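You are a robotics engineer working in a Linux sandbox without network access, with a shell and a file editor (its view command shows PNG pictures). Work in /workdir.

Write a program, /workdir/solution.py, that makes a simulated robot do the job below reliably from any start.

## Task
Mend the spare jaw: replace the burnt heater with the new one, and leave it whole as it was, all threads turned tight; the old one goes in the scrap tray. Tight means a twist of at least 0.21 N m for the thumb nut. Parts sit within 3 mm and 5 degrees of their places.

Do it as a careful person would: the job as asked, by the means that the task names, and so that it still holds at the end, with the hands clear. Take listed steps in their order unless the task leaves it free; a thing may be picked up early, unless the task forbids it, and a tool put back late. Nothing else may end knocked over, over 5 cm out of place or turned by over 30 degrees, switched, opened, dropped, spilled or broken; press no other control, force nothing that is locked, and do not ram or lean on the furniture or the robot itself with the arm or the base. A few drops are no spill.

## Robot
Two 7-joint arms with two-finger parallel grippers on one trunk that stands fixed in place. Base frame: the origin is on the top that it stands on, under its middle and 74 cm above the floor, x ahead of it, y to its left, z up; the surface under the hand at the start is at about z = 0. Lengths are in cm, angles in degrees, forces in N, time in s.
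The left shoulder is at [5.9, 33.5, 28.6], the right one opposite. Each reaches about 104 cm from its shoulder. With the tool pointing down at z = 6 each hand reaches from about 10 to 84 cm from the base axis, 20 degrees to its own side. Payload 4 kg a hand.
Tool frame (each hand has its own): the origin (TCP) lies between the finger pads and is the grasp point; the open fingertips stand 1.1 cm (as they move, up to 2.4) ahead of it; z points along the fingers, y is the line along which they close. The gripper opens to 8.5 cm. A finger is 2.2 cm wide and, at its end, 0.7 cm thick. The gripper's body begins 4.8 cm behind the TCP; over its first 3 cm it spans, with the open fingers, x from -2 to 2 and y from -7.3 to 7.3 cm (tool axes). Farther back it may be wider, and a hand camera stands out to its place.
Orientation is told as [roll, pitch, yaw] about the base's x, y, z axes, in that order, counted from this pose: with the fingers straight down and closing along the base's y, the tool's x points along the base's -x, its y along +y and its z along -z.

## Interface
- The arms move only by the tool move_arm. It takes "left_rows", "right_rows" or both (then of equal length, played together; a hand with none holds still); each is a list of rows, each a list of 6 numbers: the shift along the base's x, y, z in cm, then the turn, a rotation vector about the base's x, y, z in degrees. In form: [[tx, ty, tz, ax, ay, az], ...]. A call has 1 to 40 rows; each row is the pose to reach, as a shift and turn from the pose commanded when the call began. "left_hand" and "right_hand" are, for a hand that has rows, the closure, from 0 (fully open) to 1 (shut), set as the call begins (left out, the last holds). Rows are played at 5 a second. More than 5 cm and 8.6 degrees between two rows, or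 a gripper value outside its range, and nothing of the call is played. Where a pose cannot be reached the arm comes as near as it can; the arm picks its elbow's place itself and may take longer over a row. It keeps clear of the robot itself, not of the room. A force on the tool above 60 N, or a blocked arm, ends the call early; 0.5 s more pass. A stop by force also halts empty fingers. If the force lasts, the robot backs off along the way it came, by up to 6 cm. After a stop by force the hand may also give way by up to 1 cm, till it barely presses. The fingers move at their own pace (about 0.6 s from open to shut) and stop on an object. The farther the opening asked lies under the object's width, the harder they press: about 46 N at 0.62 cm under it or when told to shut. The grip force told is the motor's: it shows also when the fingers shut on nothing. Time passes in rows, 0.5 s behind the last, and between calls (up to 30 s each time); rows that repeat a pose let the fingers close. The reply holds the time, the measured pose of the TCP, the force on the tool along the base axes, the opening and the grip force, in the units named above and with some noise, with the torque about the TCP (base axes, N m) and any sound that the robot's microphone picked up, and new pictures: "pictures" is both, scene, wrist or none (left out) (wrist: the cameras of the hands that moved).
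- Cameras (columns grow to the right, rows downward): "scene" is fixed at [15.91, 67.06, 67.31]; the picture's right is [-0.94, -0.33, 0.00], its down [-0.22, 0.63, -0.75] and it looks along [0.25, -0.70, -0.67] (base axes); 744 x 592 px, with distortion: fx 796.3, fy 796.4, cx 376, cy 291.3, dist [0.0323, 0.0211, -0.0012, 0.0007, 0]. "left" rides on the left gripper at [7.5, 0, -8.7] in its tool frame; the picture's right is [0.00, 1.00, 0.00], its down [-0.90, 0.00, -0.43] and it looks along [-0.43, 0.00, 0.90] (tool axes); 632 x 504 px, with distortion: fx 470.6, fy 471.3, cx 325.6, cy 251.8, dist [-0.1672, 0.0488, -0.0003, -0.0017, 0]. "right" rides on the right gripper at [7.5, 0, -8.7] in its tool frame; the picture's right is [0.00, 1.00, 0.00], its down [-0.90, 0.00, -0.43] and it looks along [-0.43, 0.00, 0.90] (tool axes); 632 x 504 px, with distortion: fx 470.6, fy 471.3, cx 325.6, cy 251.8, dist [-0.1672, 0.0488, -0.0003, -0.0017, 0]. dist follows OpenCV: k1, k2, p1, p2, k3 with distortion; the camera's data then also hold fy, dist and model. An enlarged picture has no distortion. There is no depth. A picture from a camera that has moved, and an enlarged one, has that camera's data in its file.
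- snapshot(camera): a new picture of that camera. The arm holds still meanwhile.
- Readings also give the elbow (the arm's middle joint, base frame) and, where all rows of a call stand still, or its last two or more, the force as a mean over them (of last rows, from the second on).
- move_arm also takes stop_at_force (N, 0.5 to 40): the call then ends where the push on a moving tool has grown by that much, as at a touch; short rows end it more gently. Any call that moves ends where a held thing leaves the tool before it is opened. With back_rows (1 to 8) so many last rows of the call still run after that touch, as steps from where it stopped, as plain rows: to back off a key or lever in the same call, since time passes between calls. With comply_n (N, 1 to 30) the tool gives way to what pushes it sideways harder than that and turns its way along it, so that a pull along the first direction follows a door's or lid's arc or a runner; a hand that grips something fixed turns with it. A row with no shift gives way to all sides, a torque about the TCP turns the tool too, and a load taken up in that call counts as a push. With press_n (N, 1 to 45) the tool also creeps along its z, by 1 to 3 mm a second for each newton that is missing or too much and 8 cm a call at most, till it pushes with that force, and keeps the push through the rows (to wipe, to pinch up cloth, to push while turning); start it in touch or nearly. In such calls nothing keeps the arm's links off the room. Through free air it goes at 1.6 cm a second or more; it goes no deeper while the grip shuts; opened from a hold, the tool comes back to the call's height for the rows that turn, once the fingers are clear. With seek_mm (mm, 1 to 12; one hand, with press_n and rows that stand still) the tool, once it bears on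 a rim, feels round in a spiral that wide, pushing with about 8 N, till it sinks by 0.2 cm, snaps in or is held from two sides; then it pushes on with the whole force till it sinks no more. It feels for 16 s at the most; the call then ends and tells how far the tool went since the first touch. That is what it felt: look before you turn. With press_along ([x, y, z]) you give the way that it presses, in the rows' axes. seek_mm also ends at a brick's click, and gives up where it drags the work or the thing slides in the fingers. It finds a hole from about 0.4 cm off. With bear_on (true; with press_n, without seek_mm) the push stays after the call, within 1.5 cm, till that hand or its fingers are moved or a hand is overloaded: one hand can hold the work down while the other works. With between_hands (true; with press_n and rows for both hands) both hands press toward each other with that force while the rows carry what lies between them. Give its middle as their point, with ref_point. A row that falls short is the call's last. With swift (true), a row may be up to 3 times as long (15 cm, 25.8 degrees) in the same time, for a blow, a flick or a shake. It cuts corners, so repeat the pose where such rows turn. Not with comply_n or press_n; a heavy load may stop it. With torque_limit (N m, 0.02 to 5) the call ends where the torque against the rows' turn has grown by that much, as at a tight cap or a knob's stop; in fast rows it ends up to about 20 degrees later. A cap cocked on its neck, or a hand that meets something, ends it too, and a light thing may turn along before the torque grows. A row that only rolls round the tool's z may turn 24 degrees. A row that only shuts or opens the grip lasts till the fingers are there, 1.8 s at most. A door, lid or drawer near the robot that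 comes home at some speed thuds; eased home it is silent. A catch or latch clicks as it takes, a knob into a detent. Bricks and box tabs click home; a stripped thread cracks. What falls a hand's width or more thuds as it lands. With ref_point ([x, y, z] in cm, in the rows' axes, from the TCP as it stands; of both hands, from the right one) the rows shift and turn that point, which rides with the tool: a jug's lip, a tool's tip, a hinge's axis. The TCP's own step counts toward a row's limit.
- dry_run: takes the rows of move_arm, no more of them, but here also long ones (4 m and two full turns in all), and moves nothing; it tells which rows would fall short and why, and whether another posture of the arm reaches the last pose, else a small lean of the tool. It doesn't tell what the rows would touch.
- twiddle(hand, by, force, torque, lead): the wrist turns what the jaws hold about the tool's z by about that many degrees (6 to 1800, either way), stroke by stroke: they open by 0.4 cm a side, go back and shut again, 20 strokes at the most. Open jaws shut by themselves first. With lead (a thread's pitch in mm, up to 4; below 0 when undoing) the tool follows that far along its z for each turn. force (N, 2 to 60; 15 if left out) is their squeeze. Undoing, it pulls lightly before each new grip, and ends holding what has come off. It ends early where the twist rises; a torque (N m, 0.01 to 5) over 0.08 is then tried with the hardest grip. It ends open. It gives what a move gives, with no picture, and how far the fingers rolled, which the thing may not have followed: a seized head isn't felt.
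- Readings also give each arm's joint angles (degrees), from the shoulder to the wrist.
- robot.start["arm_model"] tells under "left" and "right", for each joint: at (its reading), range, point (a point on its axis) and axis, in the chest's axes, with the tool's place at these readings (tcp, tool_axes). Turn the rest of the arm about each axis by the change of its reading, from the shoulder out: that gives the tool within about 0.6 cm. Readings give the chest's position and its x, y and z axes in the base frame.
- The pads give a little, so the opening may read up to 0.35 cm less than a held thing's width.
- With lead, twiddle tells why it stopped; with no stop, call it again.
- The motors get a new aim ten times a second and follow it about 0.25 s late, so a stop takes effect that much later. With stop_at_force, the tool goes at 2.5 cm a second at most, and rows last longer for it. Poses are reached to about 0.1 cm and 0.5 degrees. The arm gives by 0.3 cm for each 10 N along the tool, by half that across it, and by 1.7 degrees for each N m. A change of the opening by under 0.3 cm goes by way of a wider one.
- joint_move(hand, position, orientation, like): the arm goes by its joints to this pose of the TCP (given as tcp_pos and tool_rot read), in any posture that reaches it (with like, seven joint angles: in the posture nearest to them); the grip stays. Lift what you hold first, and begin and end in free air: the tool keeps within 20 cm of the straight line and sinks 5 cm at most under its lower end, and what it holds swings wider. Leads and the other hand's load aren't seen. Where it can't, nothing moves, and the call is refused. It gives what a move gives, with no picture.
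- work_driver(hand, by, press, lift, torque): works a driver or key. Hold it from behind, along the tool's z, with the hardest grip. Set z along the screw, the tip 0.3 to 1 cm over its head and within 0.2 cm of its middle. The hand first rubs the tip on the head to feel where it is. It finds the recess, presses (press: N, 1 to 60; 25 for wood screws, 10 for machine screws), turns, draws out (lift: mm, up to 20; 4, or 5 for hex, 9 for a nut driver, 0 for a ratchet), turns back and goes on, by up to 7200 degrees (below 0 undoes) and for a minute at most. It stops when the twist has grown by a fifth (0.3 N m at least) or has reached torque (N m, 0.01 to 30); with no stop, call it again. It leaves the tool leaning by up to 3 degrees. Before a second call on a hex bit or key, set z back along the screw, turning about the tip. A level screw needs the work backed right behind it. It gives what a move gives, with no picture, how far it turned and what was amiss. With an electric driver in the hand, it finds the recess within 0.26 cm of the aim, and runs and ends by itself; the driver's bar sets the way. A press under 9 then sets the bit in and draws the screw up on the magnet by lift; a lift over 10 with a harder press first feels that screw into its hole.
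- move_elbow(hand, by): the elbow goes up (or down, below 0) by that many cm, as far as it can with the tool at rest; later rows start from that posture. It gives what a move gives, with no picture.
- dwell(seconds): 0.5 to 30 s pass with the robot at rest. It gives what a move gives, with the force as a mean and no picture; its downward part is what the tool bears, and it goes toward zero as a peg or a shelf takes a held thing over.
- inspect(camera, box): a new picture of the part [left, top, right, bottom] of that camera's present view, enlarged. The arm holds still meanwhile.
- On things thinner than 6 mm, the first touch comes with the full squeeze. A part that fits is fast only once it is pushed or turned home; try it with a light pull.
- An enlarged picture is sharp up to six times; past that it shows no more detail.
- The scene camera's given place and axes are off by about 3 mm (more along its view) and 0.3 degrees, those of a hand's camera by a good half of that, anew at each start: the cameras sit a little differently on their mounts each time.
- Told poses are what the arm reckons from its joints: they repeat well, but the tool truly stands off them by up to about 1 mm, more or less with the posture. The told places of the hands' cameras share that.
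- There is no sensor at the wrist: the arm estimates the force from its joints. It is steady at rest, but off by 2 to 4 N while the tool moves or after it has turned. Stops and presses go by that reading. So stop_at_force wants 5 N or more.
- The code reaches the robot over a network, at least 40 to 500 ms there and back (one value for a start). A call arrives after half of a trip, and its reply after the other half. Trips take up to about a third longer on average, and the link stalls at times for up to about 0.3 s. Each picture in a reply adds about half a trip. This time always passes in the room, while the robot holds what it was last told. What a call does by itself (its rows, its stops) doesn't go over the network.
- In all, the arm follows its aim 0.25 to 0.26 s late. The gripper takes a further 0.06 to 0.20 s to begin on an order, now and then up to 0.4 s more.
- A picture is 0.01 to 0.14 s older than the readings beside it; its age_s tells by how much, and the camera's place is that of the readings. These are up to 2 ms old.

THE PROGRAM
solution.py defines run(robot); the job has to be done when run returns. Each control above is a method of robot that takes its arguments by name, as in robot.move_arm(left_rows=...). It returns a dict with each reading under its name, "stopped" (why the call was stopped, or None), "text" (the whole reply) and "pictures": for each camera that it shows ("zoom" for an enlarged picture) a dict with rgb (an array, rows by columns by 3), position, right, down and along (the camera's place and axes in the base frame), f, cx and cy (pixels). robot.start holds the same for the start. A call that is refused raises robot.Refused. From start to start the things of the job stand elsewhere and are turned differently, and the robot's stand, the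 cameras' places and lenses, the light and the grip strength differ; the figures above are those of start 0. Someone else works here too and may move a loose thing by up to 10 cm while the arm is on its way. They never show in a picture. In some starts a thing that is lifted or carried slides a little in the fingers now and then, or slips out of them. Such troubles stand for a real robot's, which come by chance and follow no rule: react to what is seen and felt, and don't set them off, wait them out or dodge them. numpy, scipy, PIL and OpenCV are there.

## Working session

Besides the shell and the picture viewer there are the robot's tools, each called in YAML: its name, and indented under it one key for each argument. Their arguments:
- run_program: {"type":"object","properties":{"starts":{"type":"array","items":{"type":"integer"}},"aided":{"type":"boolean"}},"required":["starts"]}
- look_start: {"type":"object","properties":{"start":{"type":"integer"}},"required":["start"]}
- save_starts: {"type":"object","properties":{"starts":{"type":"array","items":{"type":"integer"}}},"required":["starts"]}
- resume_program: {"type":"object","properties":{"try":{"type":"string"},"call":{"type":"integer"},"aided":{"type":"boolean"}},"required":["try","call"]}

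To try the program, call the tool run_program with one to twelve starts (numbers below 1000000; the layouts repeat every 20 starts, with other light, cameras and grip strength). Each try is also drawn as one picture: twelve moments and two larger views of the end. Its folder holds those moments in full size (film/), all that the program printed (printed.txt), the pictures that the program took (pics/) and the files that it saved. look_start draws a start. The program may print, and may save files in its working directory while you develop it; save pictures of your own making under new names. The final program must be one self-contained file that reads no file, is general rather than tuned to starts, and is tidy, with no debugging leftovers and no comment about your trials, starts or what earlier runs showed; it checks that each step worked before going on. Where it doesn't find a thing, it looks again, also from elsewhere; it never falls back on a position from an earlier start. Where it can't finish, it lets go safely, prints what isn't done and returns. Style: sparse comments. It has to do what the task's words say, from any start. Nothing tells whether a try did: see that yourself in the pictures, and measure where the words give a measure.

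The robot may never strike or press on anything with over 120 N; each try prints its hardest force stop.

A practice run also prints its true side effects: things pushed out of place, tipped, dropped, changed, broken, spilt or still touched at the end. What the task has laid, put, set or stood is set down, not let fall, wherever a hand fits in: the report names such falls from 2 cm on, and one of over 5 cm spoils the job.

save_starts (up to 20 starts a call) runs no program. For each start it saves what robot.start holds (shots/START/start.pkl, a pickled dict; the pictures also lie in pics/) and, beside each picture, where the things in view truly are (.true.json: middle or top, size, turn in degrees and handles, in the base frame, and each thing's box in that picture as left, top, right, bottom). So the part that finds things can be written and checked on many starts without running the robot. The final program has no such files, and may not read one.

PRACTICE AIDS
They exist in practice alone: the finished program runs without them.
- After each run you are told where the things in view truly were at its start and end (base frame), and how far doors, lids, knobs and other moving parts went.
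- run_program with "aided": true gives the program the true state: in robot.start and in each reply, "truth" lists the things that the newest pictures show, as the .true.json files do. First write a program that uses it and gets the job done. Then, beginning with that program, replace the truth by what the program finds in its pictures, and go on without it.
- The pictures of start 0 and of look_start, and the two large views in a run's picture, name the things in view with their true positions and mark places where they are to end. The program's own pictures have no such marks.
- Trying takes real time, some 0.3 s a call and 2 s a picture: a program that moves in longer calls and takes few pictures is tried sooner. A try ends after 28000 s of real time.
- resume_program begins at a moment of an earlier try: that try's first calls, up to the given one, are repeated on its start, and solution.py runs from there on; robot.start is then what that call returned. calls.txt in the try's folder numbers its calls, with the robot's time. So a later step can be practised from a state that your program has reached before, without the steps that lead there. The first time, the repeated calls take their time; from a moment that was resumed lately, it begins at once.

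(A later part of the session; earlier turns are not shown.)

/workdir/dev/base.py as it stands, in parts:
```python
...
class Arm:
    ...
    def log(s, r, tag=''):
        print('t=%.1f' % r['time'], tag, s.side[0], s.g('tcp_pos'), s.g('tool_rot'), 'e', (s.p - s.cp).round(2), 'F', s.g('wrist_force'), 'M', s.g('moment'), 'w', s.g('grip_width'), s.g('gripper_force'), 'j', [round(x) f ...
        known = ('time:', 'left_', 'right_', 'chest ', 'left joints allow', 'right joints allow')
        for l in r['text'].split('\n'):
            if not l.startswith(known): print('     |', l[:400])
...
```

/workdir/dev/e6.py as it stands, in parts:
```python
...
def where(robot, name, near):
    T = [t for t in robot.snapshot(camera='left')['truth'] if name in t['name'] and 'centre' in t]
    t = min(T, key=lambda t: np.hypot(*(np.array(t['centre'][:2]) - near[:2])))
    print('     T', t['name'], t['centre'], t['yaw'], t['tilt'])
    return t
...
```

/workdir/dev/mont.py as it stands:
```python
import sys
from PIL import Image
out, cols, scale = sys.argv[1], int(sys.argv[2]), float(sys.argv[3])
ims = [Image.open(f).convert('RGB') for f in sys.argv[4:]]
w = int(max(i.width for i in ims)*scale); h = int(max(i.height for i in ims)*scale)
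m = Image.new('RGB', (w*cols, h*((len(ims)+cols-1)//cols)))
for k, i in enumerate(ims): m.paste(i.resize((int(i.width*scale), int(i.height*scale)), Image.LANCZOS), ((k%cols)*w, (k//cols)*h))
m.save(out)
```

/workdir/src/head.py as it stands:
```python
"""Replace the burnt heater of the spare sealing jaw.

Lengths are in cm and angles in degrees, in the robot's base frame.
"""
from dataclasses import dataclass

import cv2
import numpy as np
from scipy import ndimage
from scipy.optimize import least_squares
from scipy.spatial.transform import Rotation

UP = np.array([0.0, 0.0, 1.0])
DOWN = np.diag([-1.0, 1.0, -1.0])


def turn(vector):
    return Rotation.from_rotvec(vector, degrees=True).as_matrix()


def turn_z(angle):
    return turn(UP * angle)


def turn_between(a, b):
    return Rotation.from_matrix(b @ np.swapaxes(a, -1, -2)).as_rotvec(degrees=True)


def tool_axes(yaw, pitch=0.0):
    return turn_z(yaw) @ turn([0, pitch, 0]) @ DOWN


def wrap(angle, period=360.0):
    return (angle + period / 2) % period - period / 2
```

View /workdir/pics/m1.png

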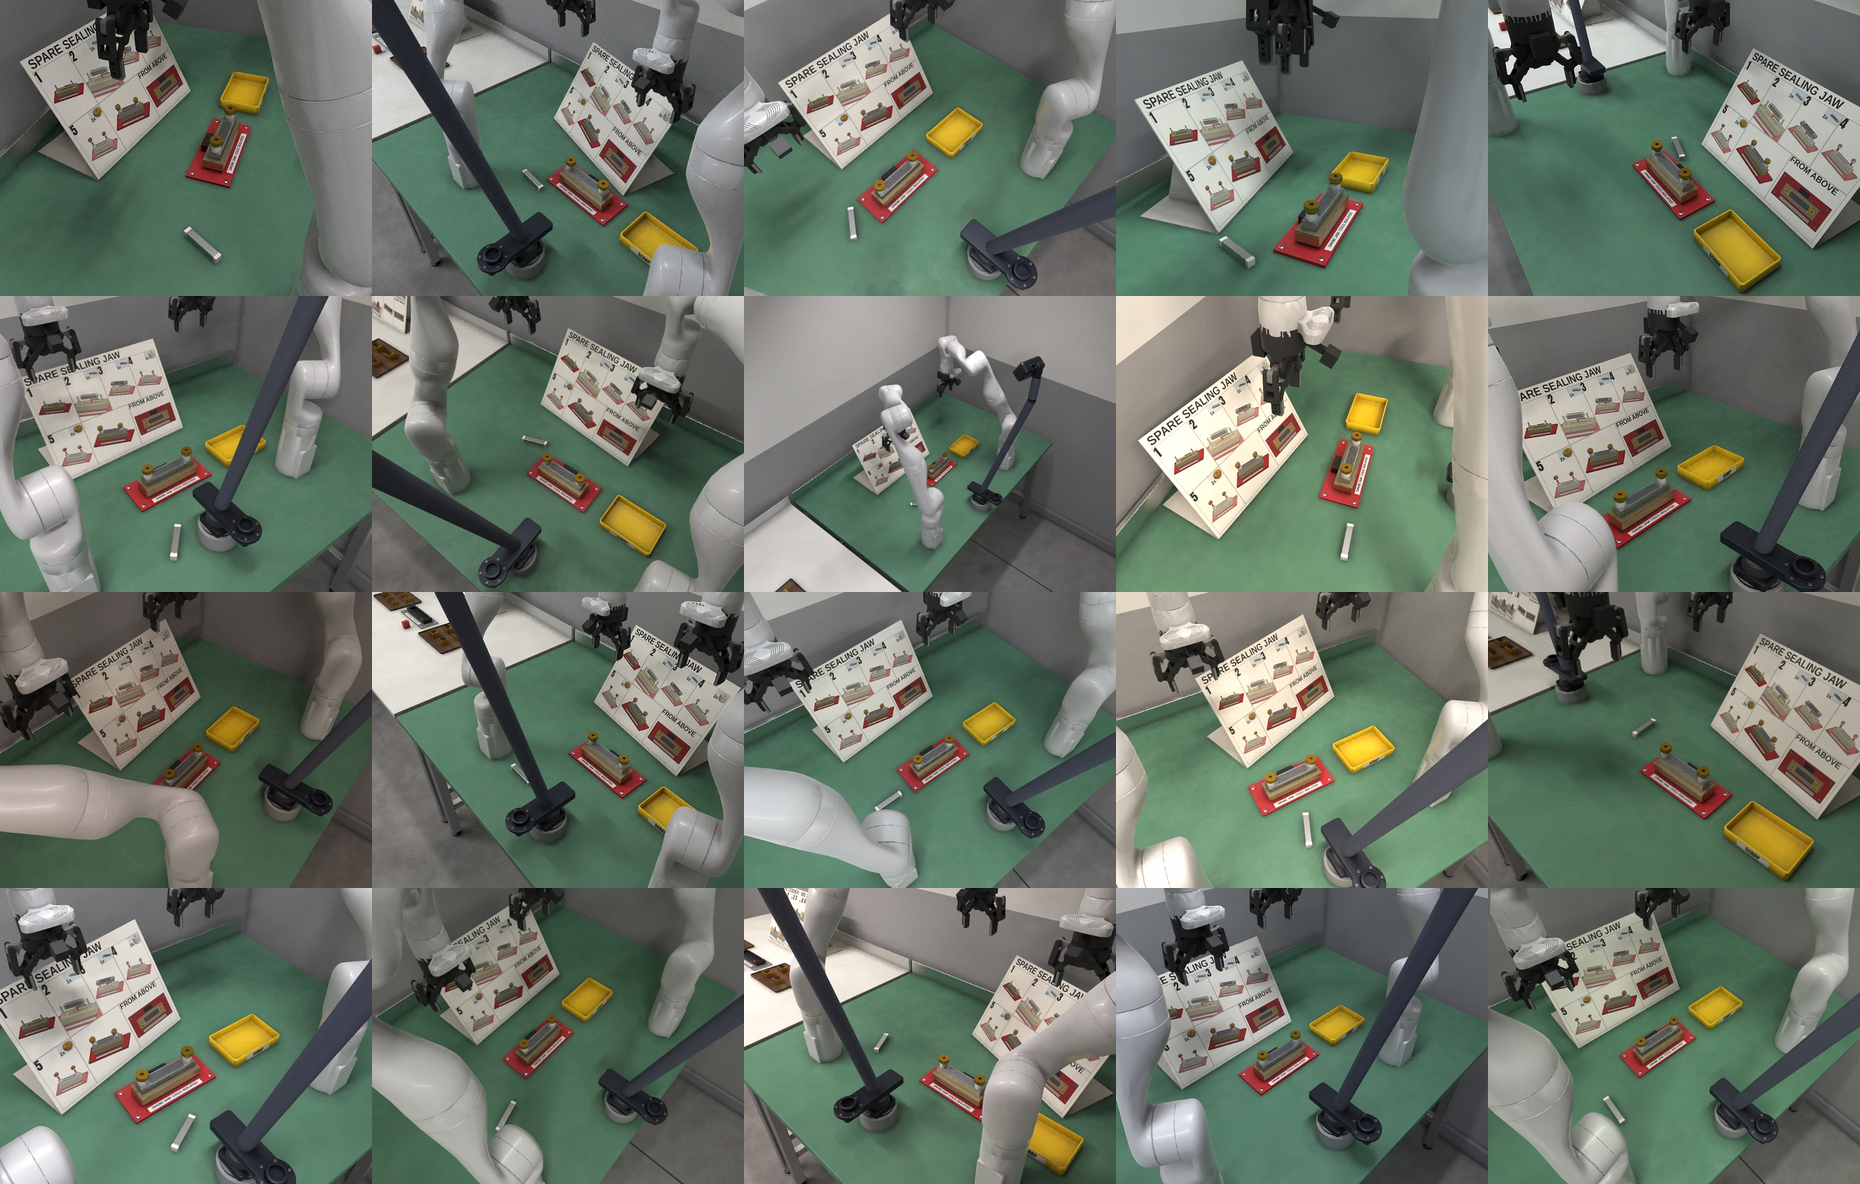

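```bash
cd /workdir/runs/010_start205/pics; python3 ../../../dev/mont.py /workdir/pics/m1.png 4 0.6 $(ls *_left.png | tail -n +2) 006_scene.png $(ls *_right.png | tail -n +2 | head -4)
```

```text
(no output)
```

View /workdir/pics/m1.png

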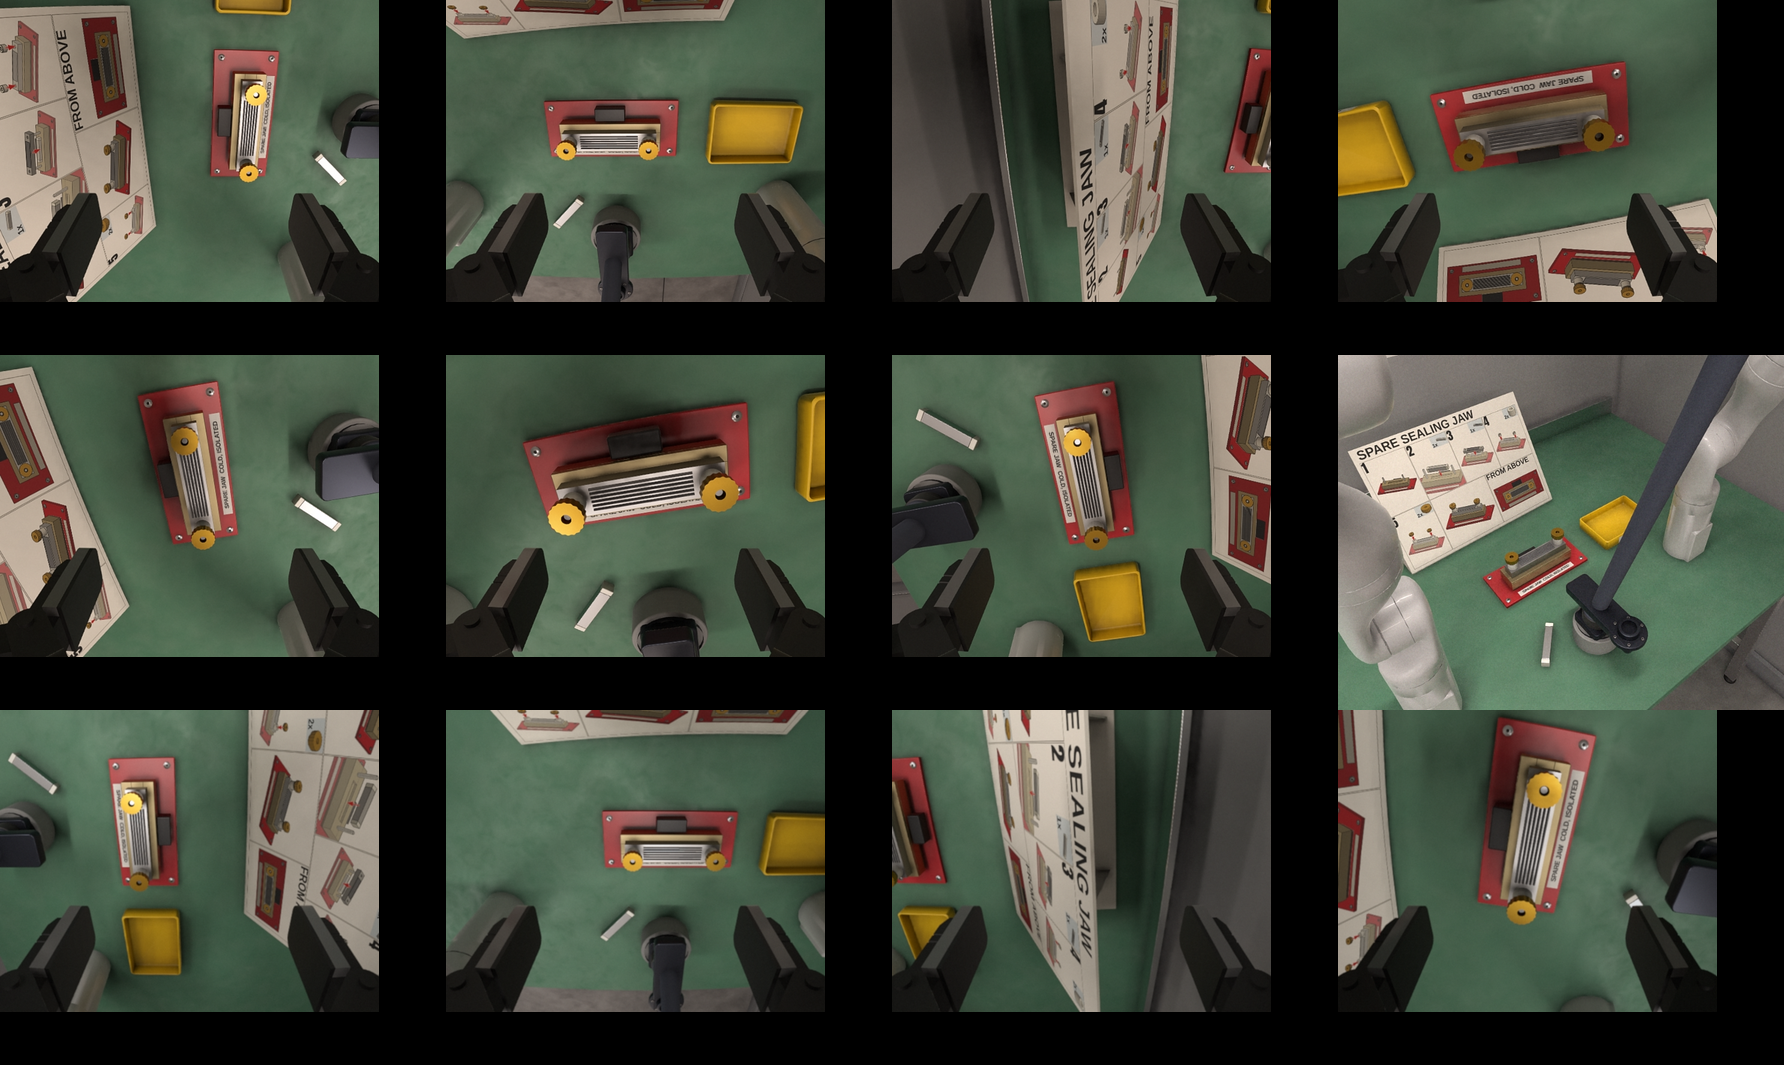

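```bash
cd /workdir; cat > src/view.py <<'E'
class View:
    """A picture with its camera. `mount` corrects the camera's told place and axes."""

    def __init__(self, picture, mount=None):
        self.rgb = np.asarray(picture["rgb"], np.float32)[..., :3]
        self.size = np.array(self.rgb.shape[1::-1])
        self.told_position = np.array(picture["position"], float)
        told = np.array([picture["right"], picture["down"], picture["along"]])
        self.told_axes = Rotation.from_matrix(told).as_matrix()
        self.focal = np.array([picture["f"], picture.get("fy", picture["f"])])
        self.centre = np.array([picture["cx"], picture["cy"]])
        self.dist = picture.get("dist", np.zeros(5))
        self.set_mount(np.zeros(6) if mount is None else mount)

    def set_mount(self, mount):
        self.position = self.told_position + mount[:3] @ self.told_axes
        self.axes = turn(mount[3:]) @ self.told_axes

    def project(self, points):
        local = (points - self.position) @ self.axes.T
        depth = np.maximum(local[..., 2], 1e-3)
        x, y = local[..., 0] / depth, local[..., 1] / depth
        k1, k2, p1, p2, k3 = self.dist
        r2 = np.minimum(x * x + y * y, 2.0)
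        gain = 1 + r2 * (k1 + r2 * (k2 + r2 * k3))
        u = x * gain + 2 * p1 * x * y + p2 * (r2 + 2 * x * x)
        v = y * gain + 2 * p2 * x * y + p1 * (r2 + 2 * y * y)
        return np.clip(np.stack([u, v], -1) * self.focal + self.centre, -1e4, 1e4)

    def sample(self, image, pixels, outside=0.0):
        """Values of an image at a 2-D array of pixels."""
        return cv2.remap(image, pixels.astype(np.float32), None, cv2.INTER_LINEAR,
                         borderMode=cv2.BORDER_CONSTANT, borderValue=(outside,) * 3)
E
cat > dev/lib.py <<'E'
import json, glob, os, pickle, sys, re
from PIL import Image
def load(path):
    d = json.load(open(path[:-4] + '.json')); d['rgb'] = np.array(Image.open(path).convert('RGB')); return d
def truth(n):
    T = {}
    for c in ('scene', 'left', 'right'):
        for t in json.load(open(f'/workdir/shots/{n % 20}/pics/000_{c}.true.json'))['things']: T.setdefault(t['name'], t)
    return T
def jaw_truth(n):
    T = truth(n); t = T['scrap'] if 'crimp bar' not in T else None
    if t: return np.array([t['top'][0], t['top'][1] + 25, -90.])
    t = T['crimp bar']; return np.array([*t['centre'][:2], t['yaw']])
def tile(ims, cols, out):
    h = max(i.shape[0] for i in ims); w = max(i.shape[1] for i in ims)
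    m = np.zeros((h * ((len(ims) + cols - 1) // cols), w * cols, 3), np.uint8)
    for k, i in enumerate(ims):
        i = np.clip(i, 0, 255).astype(np.uint8)
        if i.ndim == 2: i = np.dstack([i] * 3)
        m[k // cols * h:k // cols * h + i.shape[0], k % cols * w:k % cols * w + i.shape[1]] = i
    Image.fromarray(m).save(out)
np.set_printoptions(precision=2, suppress=True, linewidth=170)
E
cat > /tmp/t.py <<'E'
exec(''.join(open(f).read() for f in ('src/head.py','src/view.py','dev/lib.py')))
J=jaw_truth(40)
ims=[]
for f,z in (('003',0.6),('006',0.6),('143',4.0),('142',4.0)):
    v=View(load(f'runs/008_start40/pics/{f}_left.png'))
    u,w=np.meshgrid(np.arange(-12,12,.025),np.arange(6,-6,-.025))
    P=np.stack([u,w,0*u+z],-1)@turn_z(J[2]).T+[J[0],J[1],0]
    im=v.sample(v.rgb,v.project(P))
    for x in range(-12,13): im[-8:,int((x+12)*40)-1]=255; im[:8,int((x+12)*40)-1]=255
    for x in range(-6,7): im[int((6-x)*40)-1,:8]=255; im[int((6-x)*40)-1,-8:]=255
    ims.append(im)
tile(ims,2,'pics/m1.png')
E
python3 /tmp/t.py
```

```text
(no output)
```

View /workdir/pics/m1.png

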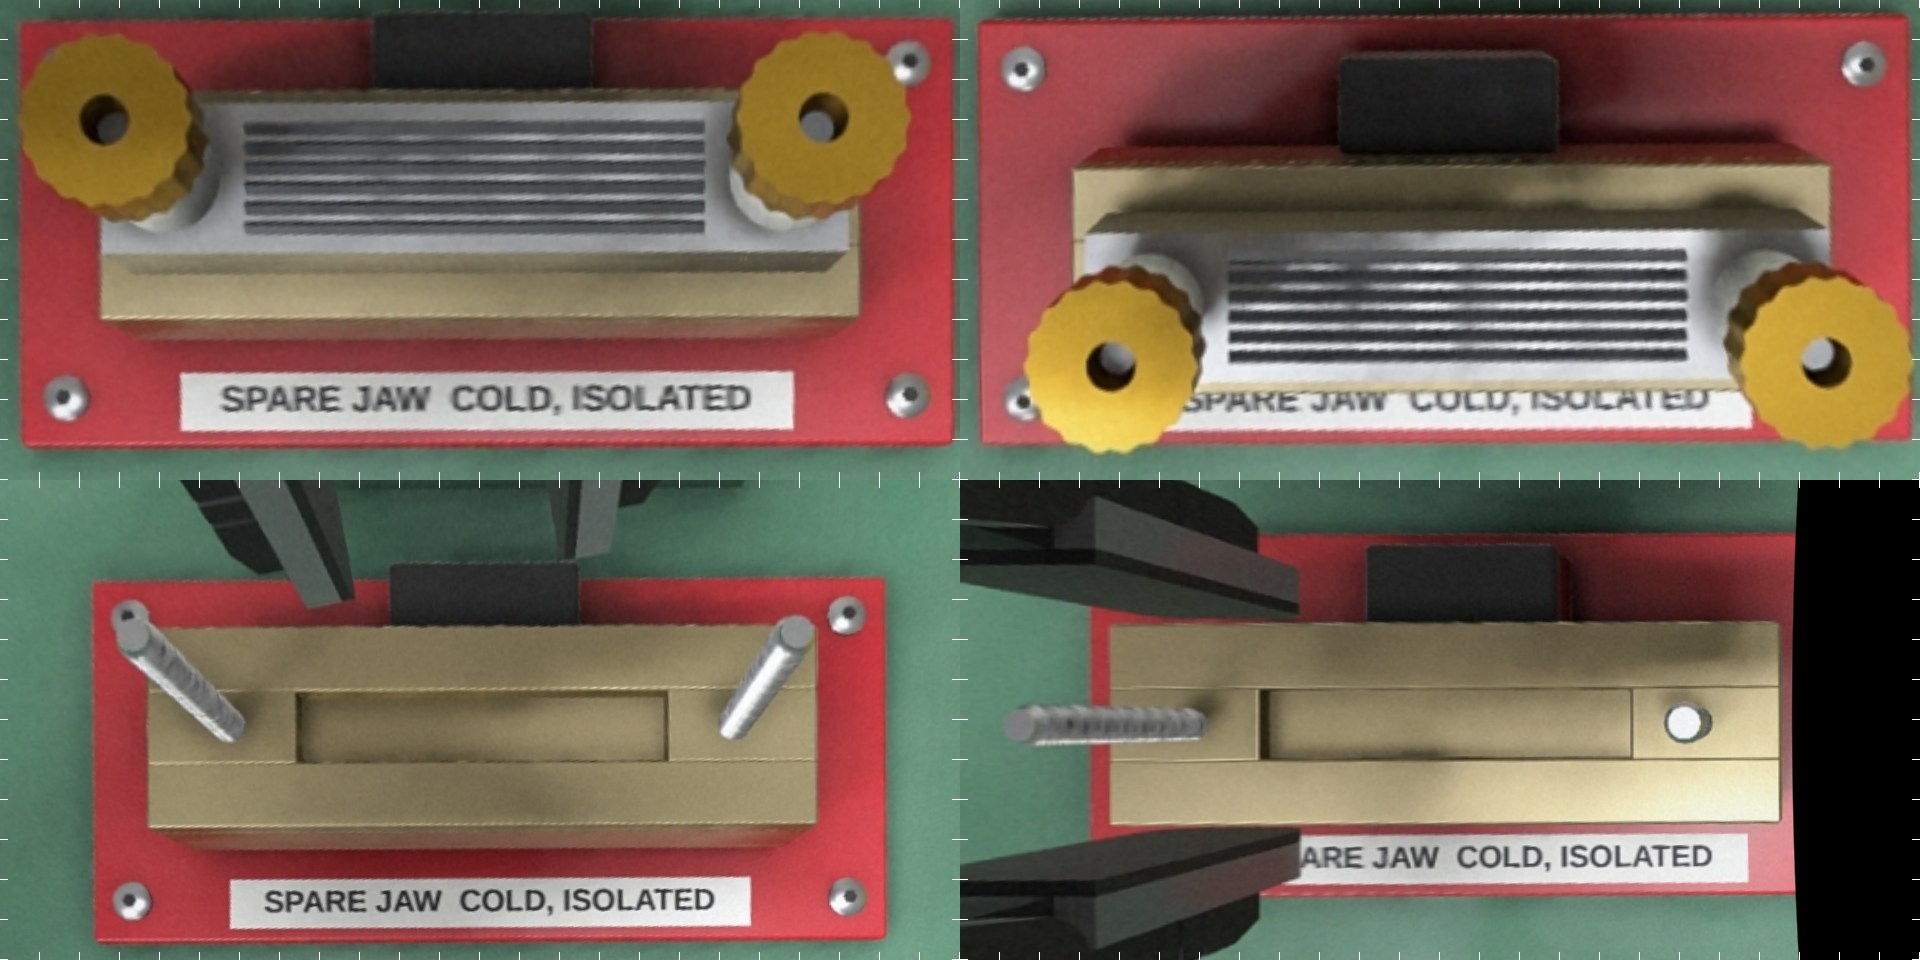

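```bash
cd /workdir; cat > /tmp/t.py <<'E'
exec(''.join(open(f).read() for f in ('src/head.py','src/view.py','dev/lib.py')))
S=set()
for i in range(20):
    s=pickle.load(open(f'shots/{i}/start.pkl','rb'))
    o=[]
    for side in ('left','right'):
        p=s['pictures'][side]; R=Rotation.from_euler('xyz',s[side+'_tool_rot'],degrees=True).as_matrix()@DOWN
        o.append(((np.array(p['position'])-s[side+'_tcp_pos'])@R, np.array(p['along'])@R, p['f'], p['cx'],p['cy'],p['dist'][0], p['rgb'].shape[:2]))
    print(i,*o[0],'|',*o[1][:3], s['pictures']['scene']['rgb'].shape[:2], s['chest position'])
    for t in truth(i).values(): S.add((t['name'],tuple(t['size'])))
print(S)
for d in sorted(glob.glob('runs/0[01][08]_*')):
    j=json.load(open(d+'/pics/000_left.json')); print(j['f'],j['dist'][0],Image.open(d+'/pics/000_left.png').size,end='; ')
E
python3 /tmp/t.py
```

```text
0 [ 7.49  0.01 -8.9 ] [-0.43 -0.    0.9 ] 470.6 325.6 251.8 -0.1672 (504, 632) | [ 7.46 -0.01 -8.7 ] [-0.43 -0.    0.9 ] 470.6 (592, 744) [-0.0, -0.01, 28.57]
1 [ 7.49  0.02 -8.85] [-0.43  0.    0.9 ] 470.6 325.6 251.8 -0.1672 (504, 632) | [ 7.48 -0.02 -8.7 ] [-0.43  0.    0.9 ] 470.6 (592, 744) [0.0, -0.02, 28.6]
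2 [ 7.48 -0.03 -8.84] [-0.43  0.    0.9 ] 470.6 325.6 251.8 -0.1672 (504, 632) | [ 7.49 -0.05 -8.71] [-0.43  0.    0.9 ] 470.6 (592, 744) [0.01, 0.02, 28.57]
3 [ 7.52  0.02 -8.89] [-0.43 -0.    0.9 ] 470.6 325.6 251.8 -0.1672 (504, 632) | [ 7.47 -0.02 -8.71] [-0.43 -0.    0.9 ] 470.6 (592, 744) [-0.0, 0.02, 28.58]
4 [ 7.49 -0.01 -8.84] [-0.43  0.    0.9 ] 470.6 325.6 251.8 -0.1672 (504, 632) | [ 7.52  0.02 -8.73] [-0.43  0.    0.9 ] 470.6 (592, 744) [-0.01, -0.02, 28.61]
5 [ 7.54  0.   -8.91] [-0.43  0.    0.9 ] 470.6 325.6 251.8 -0.1672 (504, 632) | [ 7.47  0.01 -8.7 ] [-0.43  0.    0.9 ] 470.6 (592, 744) [-0.0, 0.01, 28.61]
6 [ 7.52  0.03 -8.86] [-0.43  0.    0.9 ] 470.6 325.6 251.8 -0.1672 (504, 632) | [ 7.48  0.01 -8.7 ] [-0.43  0.    0.9 ] 470.6 (592, 744) [-0.01, -0.0, 28.57]
7 [ 7.53 -0.01 -8.86] [-0.43 -0.    0.9 ] 470.6 325.6 251.8 -0.1672 (504, 632) | [ 7.47  0.04 -8.71] [-0.43 -0.    0.9 ] 470.6 (592, 744) [0.01, 0.01, 28.57]
8 [ 7.51 -0.01 -8.83] [-0.43 -0.    0.9 ] 470.6 325.6 251.8 -0.1672 (504, 632) | [ 7.55 -0.03 -8.71] [-0.43 -0.    0.9 ] 470.6 (592, 744) [0.0, -0.0, 28.58]
9 [ 7.49  0.04 -8.84] [-0.43  0.    0.9 ] 470.6 325.6 251.8 -0.1672 (504, 632) | [ 7.51 -0.05 -8.72] [-0.43  0.    0.9 ] 470.6 (592, 744) [-0.0, -0.0, 28.59]
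10 [ 7.53 -0.02 -8.89] [-0.43 -0.    0.9 ] 470.6 325.6 251.8 -0.1672 (504, 632) | [ 7.56 -0.03 -8.7 ] [-0.43 -0.    0.9 ] 470.6 (592, 744) [-0.01, -0.0, 28.58]
11 [ 7.47 -0.01 -8.9 ] [-0.43 -0.    0.9 ] 470.6 325.6 251.8 -0.1672 (504, 632) | [ 7.52 -0.06 -8.69] [-0.43 -0.    0.9 ] 470.6 (592, 744) [-0.01, -0.01, 28.57]
12 [ 7.51  0.01 -8.83] [-0.43  0.    0.9 ] 470.6 325.6 251.8 -0.1672 (504, 632) | [ 7.51  0.02 -8.72] [-0.43  0.    0.9 ] 470.6 (592, 744) [0.0, 0.01, 28.56]
13 [ 7.5  0.  -8.9] [-0.43  0.    0.9 ] 470.6 325.6 251.8 -0.1672 (504, 632) | [ 7.56  0.05 -8.73] [-0.43 -0.    0.9 ] 470.6 (592, 744) [0.01, -0.01, 28.56]
14 [ 7.51 -0.02 -8.91] [-0.43 -0.    0.9 ] 470.6 325.6 251.8 -0.1672 (504, 632) | [ 7.58 -0.01 -8.71] [-0.43 -0.    0.9 ] 470.6 (592, 744) [-0.01, -0.01, 28.59]
15 [ 7.49  0.04 -8.85] [-0.43 -0.    0.9 ] 470.6 325.6 251.8 -0.1672 (504, 632) | [ 7.48 -0.06 -8.7 ] [-0.43 -0.    0.9 ] 470.6 (592, 744) [-0.0, -0.01, 28.57]
16 [ 7.52  0.01 -8.86] [-0.43 -0.    0.9 ] 470.6 325.6 251.8 -0.1672 (504, 632) | [ 7.54  0.07 -8.69] [-0.43 -0.    0.9 ] 470.6 (592, 744) [0.01, 0.0, 28.58]
17 [ 7.52  0.   -8.89] [-0.43 -0.    0.9 ] 470.6 325.6 251.8 -0.1672 (504, 632) | [ 7.54  0.06 -8.7 ] [-0.43  0.    0.9 ] 470.6 (592, 744) [0.0, -0.01, 28.59]
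18 [ 7.52  0.   -8.9 ] [-0.43 -0.    0.9 ] 470.6 325.6 251.8 -0.1672 (504, 632) | [ 7.5  -0.06 -8.7 ] [-0.43 -0.    0.9 ] 470.6 (592, 744) [0.0, 0.02, 28.58]
19 [ 7.5   0.01 -8.9 ] [-0.43  0.    0.9 ] 470.6 325.6 251.8 -0.1672 (504, 632) | [ 7.44 -0.01 -8.71] [-0.43 -0.    0.9 ] 470.6 (592, 744) [-0.01, 0.0, 28.57]
{('thumb nut', (2.8, 2.8, 1.6)), ('crimp bar', (15.0, 3.0, 2.0)), ('spacer sleeve', (2.1, 2.1, 1.6)), ('scrap', (15.2, 10.2)), ('scrap tray', (16.0, 11.0, 3.0)), ('leaflet', (42.0, 19.3, 26.5)), ('new heater', (9.0, 1.6, 1.6))}
470.6 -0.1672 (632, 504); 470.6 -0.1672 (632, 504); 470.6 -0.1672 (632, 504); 470.6 -0.1672 (632, 504); 470.6 -0.1672 (632, 504); 470.6 -0.1672 (632, 504); 470.6 -0.1672 (632, 504); 470.6 -0.1672 (632, 504); 470.6 -0.1672 (632, 504); 470.6 -0.1672 (632, 504); 470.6 -0.1672 (632, 504); 470.6 -0.1672 (632, 504); 470.6 -0.1672 (632, 504); 470.6 -0.1672 (632, 504); 470.6 -0.1672 (632, 504); 470.6 -0.1672 (632, 504); 470.6 -0.1672 (632, 504); 470.6 -0.1672 (632, 504); 
```

```bash
cd /workdir; cat > /tmp/t.py <<'E'
exec(''.join(open(f).read() for f in ('src/head.py','src/view.py','dev/lib.py')))
d='runs/010_start213'
print(open(d+'/calls.txt').read()[:900])
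rows=[]
for l in open(d+'/log.txt'):
    m=re.match(r't=([\d.]+) (.*?) ?([lr]) (\[.*?\]) (\[.*?\]) e',l)
    if m: rows.append((m[3],np.array(eval(m[4])),np.array(eval(m[5]))))
for f in sorted(glob.glob(d+'/pics/*_[lr]*.json'))[2:]:
    p=json.load(open(f)); side=f.split('_')[-1][0]
    best=None
    for s,t,r in rows:
        R=Rotation.from_euler('xyz',r,degrees=True).as_matrix()@DOWN
        o=(np.array(p['position'])-t)@R
        e=np.linalg.norm(o-[7.5,0,-8.7])
        if s==side and (best is None or e<best[0]): best=(e,o,np.array(p['along'])@R*100,np.array(p['right'])@R*100)
    print(f[-16:],*best[1:])
E
python3 /tmp/t.py
```

```text
1 1.2 s move_arm
2 2.4 s move_arm
3 5.7 s joint_move
4 10.0 s joint_move
5 10.2 s snapshot
6 14.0 s joint_move
7 14.1 s snapshot
8 19.3 s joint_move
9 19.4 s snapshot
10 25.6 s joint_move
11 25.7 s snapshot
12 30.4 s joint_move
13 31.9 s move_arm
14 32.0 s snapshot
15 33.2 s move_arm
16 38.6 s joint_move
17 39.6 s move_arm
18 39.7 s snapshot
19 40.8 s move_arm
20 45.7 s joint_move
21 47.4 s move_arm
22 47.5 s snapshot
23 49.0 s move_arm
24 54.1 s joint_move
25 55.1 s move_arm
26 55.2 s snapshot
27 56.3 s move_arm
28 68.6 s joint_move
29 73.7 s move_arm
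30 78.7 s move_arm
31 79.7 s joint_move
32 83.3 s move_arm
33 87.0 s move_arm
34 87.9 s joint_move
35 91.1 s move_arm
36 94.3 s move_arm
37 97.3 s joint_move
38 100.5 s move_arm
39 103.6 s move_arm
40 104.4 s move_arm
41 105.2 s move_arm
42 106.0 s move_arm
43 106.8 s move_arm
44 107.6 s move_arm
45 108.4 s move_arm
46 109.2 s move_arm
47 
cs/008_left.json [ 7.51 -0.02 -8.85] [-42.85   0.09  90.34] [ -0.03 100.    -0.12]
cs/011_left.json [ 7.5   0.   -8.85] [-43.1    0.25  90.23] [  0.04 100.    -0.26]
cs/014_left.json [ 7.49  0.03 -8.89] [-42.86   0.04  90.36] [ -0.   100.    -0.05]
cs/018_left.json [ 7.52  0.02 -8.85] [-43.    -0.13  90.29] [ -0.07 100.     0.12]
cs/023_left.json [ 7.51  0.02 -8.9 ] [-42.89  -0.11  90.34] [  0.06 100.     0.15]
cs/028_left.json [ 7.47  0.03 -8.91] [-42.88   0.15  90.34] [ -0.03 100.    -0.17]
cs/033_left.json [ 7.55 -0.04 -8.92] [-43.27   0.2   90.15] [  0.2  100.    -0.13]
s/079_right.json [ 7.57  0.03 -8.7 ] [-43.12  -0.03  90.22] [  0.03 100.     0.05]
s/081_right.json [ 7.5  -0.08 -8.69] [-43.     0.23  90.29] [  0.06 100.    -0.22]
s/084_right.json [ 7.59 -0.04 -8.69] [-43.23   0.06  90.18] [  0.08 100.    -0.03]
s/088_right.json [ 7.45 -0.05 -8.74] [-42.97   0.07  90.3 ] [  0.12 100.    -0.01]
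s/093_right.json [ 7.5  -0.09 -8.75] [-42.98   0.15  90.29] [ -0.04 100.    -0.19]
s/098_right.json [ 7.54  0.   -8.72] [-43.13  -0.01  90.21] [  0.08 100.     0.04]
s/102_right.json [ 7.47  0.06 -8.71] [-42.96  -0.14  90.31] [ -0.05 100.     0.13]
```

```bash
cd /workdir; cat > src/edges.py <<'E'
@dataclass
class Edges:
    """Points on a thing's edges in its own frame, with outward normals.

    `sign` tells whether the picture gets redder (1) or less red (-1) outwards; 0 is any change.
    """
    points: np.ndarray
    normals: np.ndarray
    sign: np.ndarray

    def __add__(self, other):
        return Edges(*(np.concatenate([a, b]) for a, b in zip(vars(self).values(), vars(other).values())))

    def only(self, keep):
        return Edges(self.points[keep], self.normals[keep], self.sign[keep])


def rectangle(half_x, half_y, z, centre=(0, 0), sign=0, step=0.2):
    points, normals = [], []
    for across, half in enumerate((half_x, half_y)):
        reach = (half_y, half_x)[across] - 0.2
        along = np.linspace(-reach, reach, int(max(8, 2 * reach / step)))[:, None] * np.eye(3)[1 - across]
        for normal in (np.eye(3)[across], -np.eye(3)[across]):
            points.append(along + normal * half + [*centre, z])
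            normals.append(along * 0 + normal)
    return Edges(np.vstack(points), np.vstack(normals), np.full(sum(map(len, points)), sign))


def circle(radius, z, centre=(0, 0), count=48):
    angles = np.linspace(0, 2 * np.pi, count, endpoint=False)
    normals = np.stack([np.cos(angles), np.sin(angles), 0 * angles], 1)
    return Edges(normals * radius + [*centre, z], normals, np.zeros(count, int))


def hidden(points, eye, boxes):
    """Which points have one of the boxes (low corner, high corner) between them and the eye."""
    ray = eye - points
    ray = np.where(np.abs(ray) < 1e-9, 1e-9, ray)
    result = np.zeros(len(points), bool)
    for box in boxes:
        a, b = (np.array(box)[:, None] - points) / ray
        enter, leave = np.minimum(a, b).max(1), np.maximum(a, b).min(1)
        result |= (enter < leave) & (leave > 0) & (enter < 1)
    return result


def match_edges(view, edges, rot, origin, reach):
    """For each edge point in sight, the nearby pixel on a picture edge that runs the same way."""
    points = edges.points @ rot.T + origin
    pixels = view.project(points)
    along = view.project(points + 0.01 * np.cross(UP, edges.normals) @ rot.T) - pixels
    normals = along[:, ::-1] * [-1, 1] / (np.linalg.norm(along, axis=1, keepdims=True) + 1e-9)
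    outward = view.project(points + 0.01 * edges.normals @ rot.T) - pixels
    normals *= np.sign((normals * outward).sum(1, keepdims=True))
    steps = np.arange(-reach - 1, reach + 1.1, 0.5)
    profile = view.sample(view.smooth, pixels[:, None] + normals[:, None] * steps[:, None])
    slope = profile[:, 2:] - profile[:, :-2]
    signed = edges.sign[:, None] * (slope[..., 0] - slope[..., 1])
    strength = np.where(edges.sign[:, None] == 0, np.linalg.norm(slope, axis=2), signed)
    steps = steps[1:-1]
    peaks = (strength[:, 1:-1] >= strength[:, 2:]) & (strength[:, 1:-1] > strength[:, :-2])
    rating = peaks * np.sqrt(np.maximum(strength[:, 1:-1], 0)) * np.exp(-0.5 * (steps[1:-1] / reach) ** 2)
    best, rows = rating.argmax(1) + 1, np.arange(len(points))
    before, peak, after = (strength[rows, best + k] for k in (-1, 0, 1))
    offset = steps[best] + 0.25 * (before - after) / np.minimum(before - 2 * peak + after, -1e-6)
    seen = view.sees(points)
    weight = np.where(rating.max(1) > 0, np.clip((peak - 2) / 6, 0, 1), 0)
    return edges.points[seen], (pixels + normals * offset[:, None])[seen], normals[seen], weight[seen]


def fit_edges(views, shape, place, guess, spread, reaches=(6, 3, 2)):
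    """Adjust the values that `place(values, view)` turns into a pose, till the shape's edges meet the pictures'.

    Gives the values and the share of the edge points that lie on an edge.
    """
    values = guess = np.array(guess, float)

    def misses(values, matches):
        parts = []
        for view, (points, targets, normals, weight) in zip(views, matches):
            rot, origin = place(values, view)
            parts.append(((view.project(points @ rot.T + origin) - targets) * normals).sum(1))
        return np.concatenate(parts)

    for reach in reaches:
        matches = []
        for view in views:
            rot, origin = place(values, view)
            matches.append(match_edges(view, shape((view.position - origin) @ rot), rot, origin, reach))
        weight = np.concatenate([match[3] for match in matches])
        if len(weight) < 12:
            return values, 0.0
        scale = reach / 4

        def cost(values):
            miss = misses(values, matches) / scale
            return np.r_[weight * np.sign(miss) * np.sqrt(np.log1p(miss ** 2)), (values - guess) / spread]

        values = least_squares(cost, values, x_scale=spread, max_nfev=15).x
    return values, float(np.mean(weight * (np.abs(misses(values, matches)) < 1.0)))
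E
python3 - <<'E'
import re
s=open('/workdir/src/view.py').read()
s=s.replace('''    def __init__(self, picture, mount=None):
        self.rgb = np.asarray(picture["rgb"], np.float32)[..., :3]
''','''    def __init__(self, picture, mount=None, opening=None):
        self.rgb = np.asarray(picture["rgb"], np.float32)[..., :3]
        self.smooth = cv2.GaussianBlur(self.rgb, (0, 0), 0.8)
        self.opening = opening
''')
s+='''
    def sees(self, points):
        """Which points lie in the picture and not behind the fingers."""
        pixels = self.project(points)
        inside = ((pixels > 4) & (pixels < self.size - 5)).all(-1)
        if self.opening is None:
            return inside
        side, low = np.moveaxis((pixels - self.centre) / self.focal, -1, 0)
        beyond = np.abs(side) - 0.039 * self.opening
        return inside & ~((beyond > -0.01) & (low > 0.07) & (beyond < 0.12 + 1.2 * (low - 0.07)))
'''
open('/workdir/src/view.py','w').write(s)
E
cat > /tmp/t.py <<'E'
exec(''.join(open(f).read() for f in ('src/head.py','src/view.py','src/edges.py','dev/lib.py')))
def shape_of(d):
    def shape(eye):
        px,py,pc,pz,lx,ly,lc,bx,by,nr,nz=d
        plate=rectangle(px,py,pz,(0,pc),-1)
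        plate.points[((eye-plate.points)*plate.normals).sum(1)>0,2]=0
        body=rectangle(bx,by,4.0,sign=1)
        body=body.only(((eye-body.points)*body.normals).sum(1)<0)
        e=plate+rectangle(lx,ly,pz,(0,lc),1)+body
        boxes=[((-8.3,-2.45,0),(8.3,2.45,3.9)),((-2.7,2.5,0),(2.7,4.7,3)),((-7.7,-1.7,4),(7.7,1.7,6.1))]+[((s-1.6,-1.6,5),(s+1.6,1.6,9.1)) for s in (-6.2,6.2)]
        e=e.only(~hidden(e.points,eye,boxes))
        for s in (-6.2,6.2): e=e+circle(nr,nz,(s,0))
        return e
    return shape
d0=np.array([11.6,5.3,0.15,0.6,7.65,0.72,-4.05,8.35,2.5,1.37,9.0])
sets=[]
for d in sorted(glob.glob('runs/010_*')):
    n=int(d.split('start')[1])
    for side in ('left','right'):
        fs=sorted(glob.glob(f'{d}/pics/*_{side}.png'))[-4:]
        sets.append((n,side,[View(load(f),None,8.5) for f in fs]))
def place(x,v):
    v.set_mount(x[3:9]); return turn_z(x[2]),np.array([x[0],x[1],0])
import time
for n,side,vs in sets:
    J=jaw_truth(n); t=time.time()
    x,q=fit_edges(vs,shape_of(d0),place,np.r_[J,np.zeros(6)],np.array([1,1,3,.2,.2,.2,.2,.2,.2]),(8,4,2,2))
    print(n,side,x[:3]-J,x[3:],round(q,2),round(time.time()-t,1))
ims=[]
for v in sets[2][2]:
    n,side,vs=sets[2]; J=jaw_truth(n)
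    x,q=fit_edges(vs,shape_of(d0),place,np.r_[J,np.zeros(6)],np.array([1,1,3,.2,.2,.2,.2,.2,.2]),(8,4,2,2))
    R,o=place(x,v); e=shape_of(d0)((v.position-o)@R)
    im=cv2.resize(v.rgb,None,fx=2,fy=2,interpolation=cv2.INTER_CUBIC)
    P=e.points@R.T+o
    for p in v.project(P[v.sees(P)]): cv2.circle(im,(int(p[0]*2+1),int(p[1]*2+1)),1,(0,255,255),-1)
    ims.append(im[:720,150:1100])
tile(ims,2,'pics/m1.png')
E
python3 /tmp/t.py
```

```text
204 left [-0.11  0.14  0.55] [ 0.02  0.05 -0.03 -0.09 -0.28  0.43] 0.76 0.5
204 right [-0.04  0.13 -0.68] [ 0.1  -0.2  -0.18  0.41  0.26 -0.58] 0.79 0.3
205 left [0.1  0.03 0.02] [-0.12 -0.17 -0.31  0.11 -0.26  0.1 ] 0.79 0.3
205 right [ 0.13 -0.01  0.09] [ 0.17 -0.1   0.07 -0.13 -0.1   0.01] 0.77 0.4
206 left [ 0.1  -0.02  0.21] [ 0.16 -0.15 -0.33  0.16 -0.1   0.09] 0.84 0.3
206 right [ 0.09 -0.03 -0.08] [-0.08 -0.32 -0.34  0.2   0.04 -0.27] 0.77 0.3
210 left [ 0.11 -0.05  0.33] [-0.08 -0.19 -0.18  0.28 -0.09  0.1 ] 0.8 0.2
210 right [-0.05 -0.09  0.25] [-0.01  0.12 -0.34 -0.17 -0.01  0.21] 0.76 0.4
211 left [0.1  0.02 0.11] [-0.24 -0.14 -0.19  0.04 -0.23 -0.11] 0.81 0.4
211 right [-0.01  0.01  0.31] [-0.03  0.02 -0.54 -0.01 -0.19  0.2 ] 0.77 0.5
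213 left [0.03 0.   0.37] [-0.3  -0.16  0.    0.17 -0.34  0.38] 0.8 0.4
213 right [ 0.08  0.06 -0.07] [ 0.01  0.05 -0.31  0.07 -0.26  0.02] 0.8 0.4
214 left [-0.14  0.03  0.24] [-0.04 -0.18 -0.34 -0.02 -0.27  0.43] 0.77 0.4
214 right [-0.17  0.14  0.14] [-0.1  -0.14 -0.02  0.32 -0.23  0.12] 0.78 0.5
215 left [0.05 0.13 0.66] [-0.17 -0.18 -0.22  0.08 -0.35  0.55] 0.8 0.3
215 right [0.13 0.07 0.14] [ 0.06 -0.15 -0.71 -0.13 -0.02  0.01] 0.78 0.3
```

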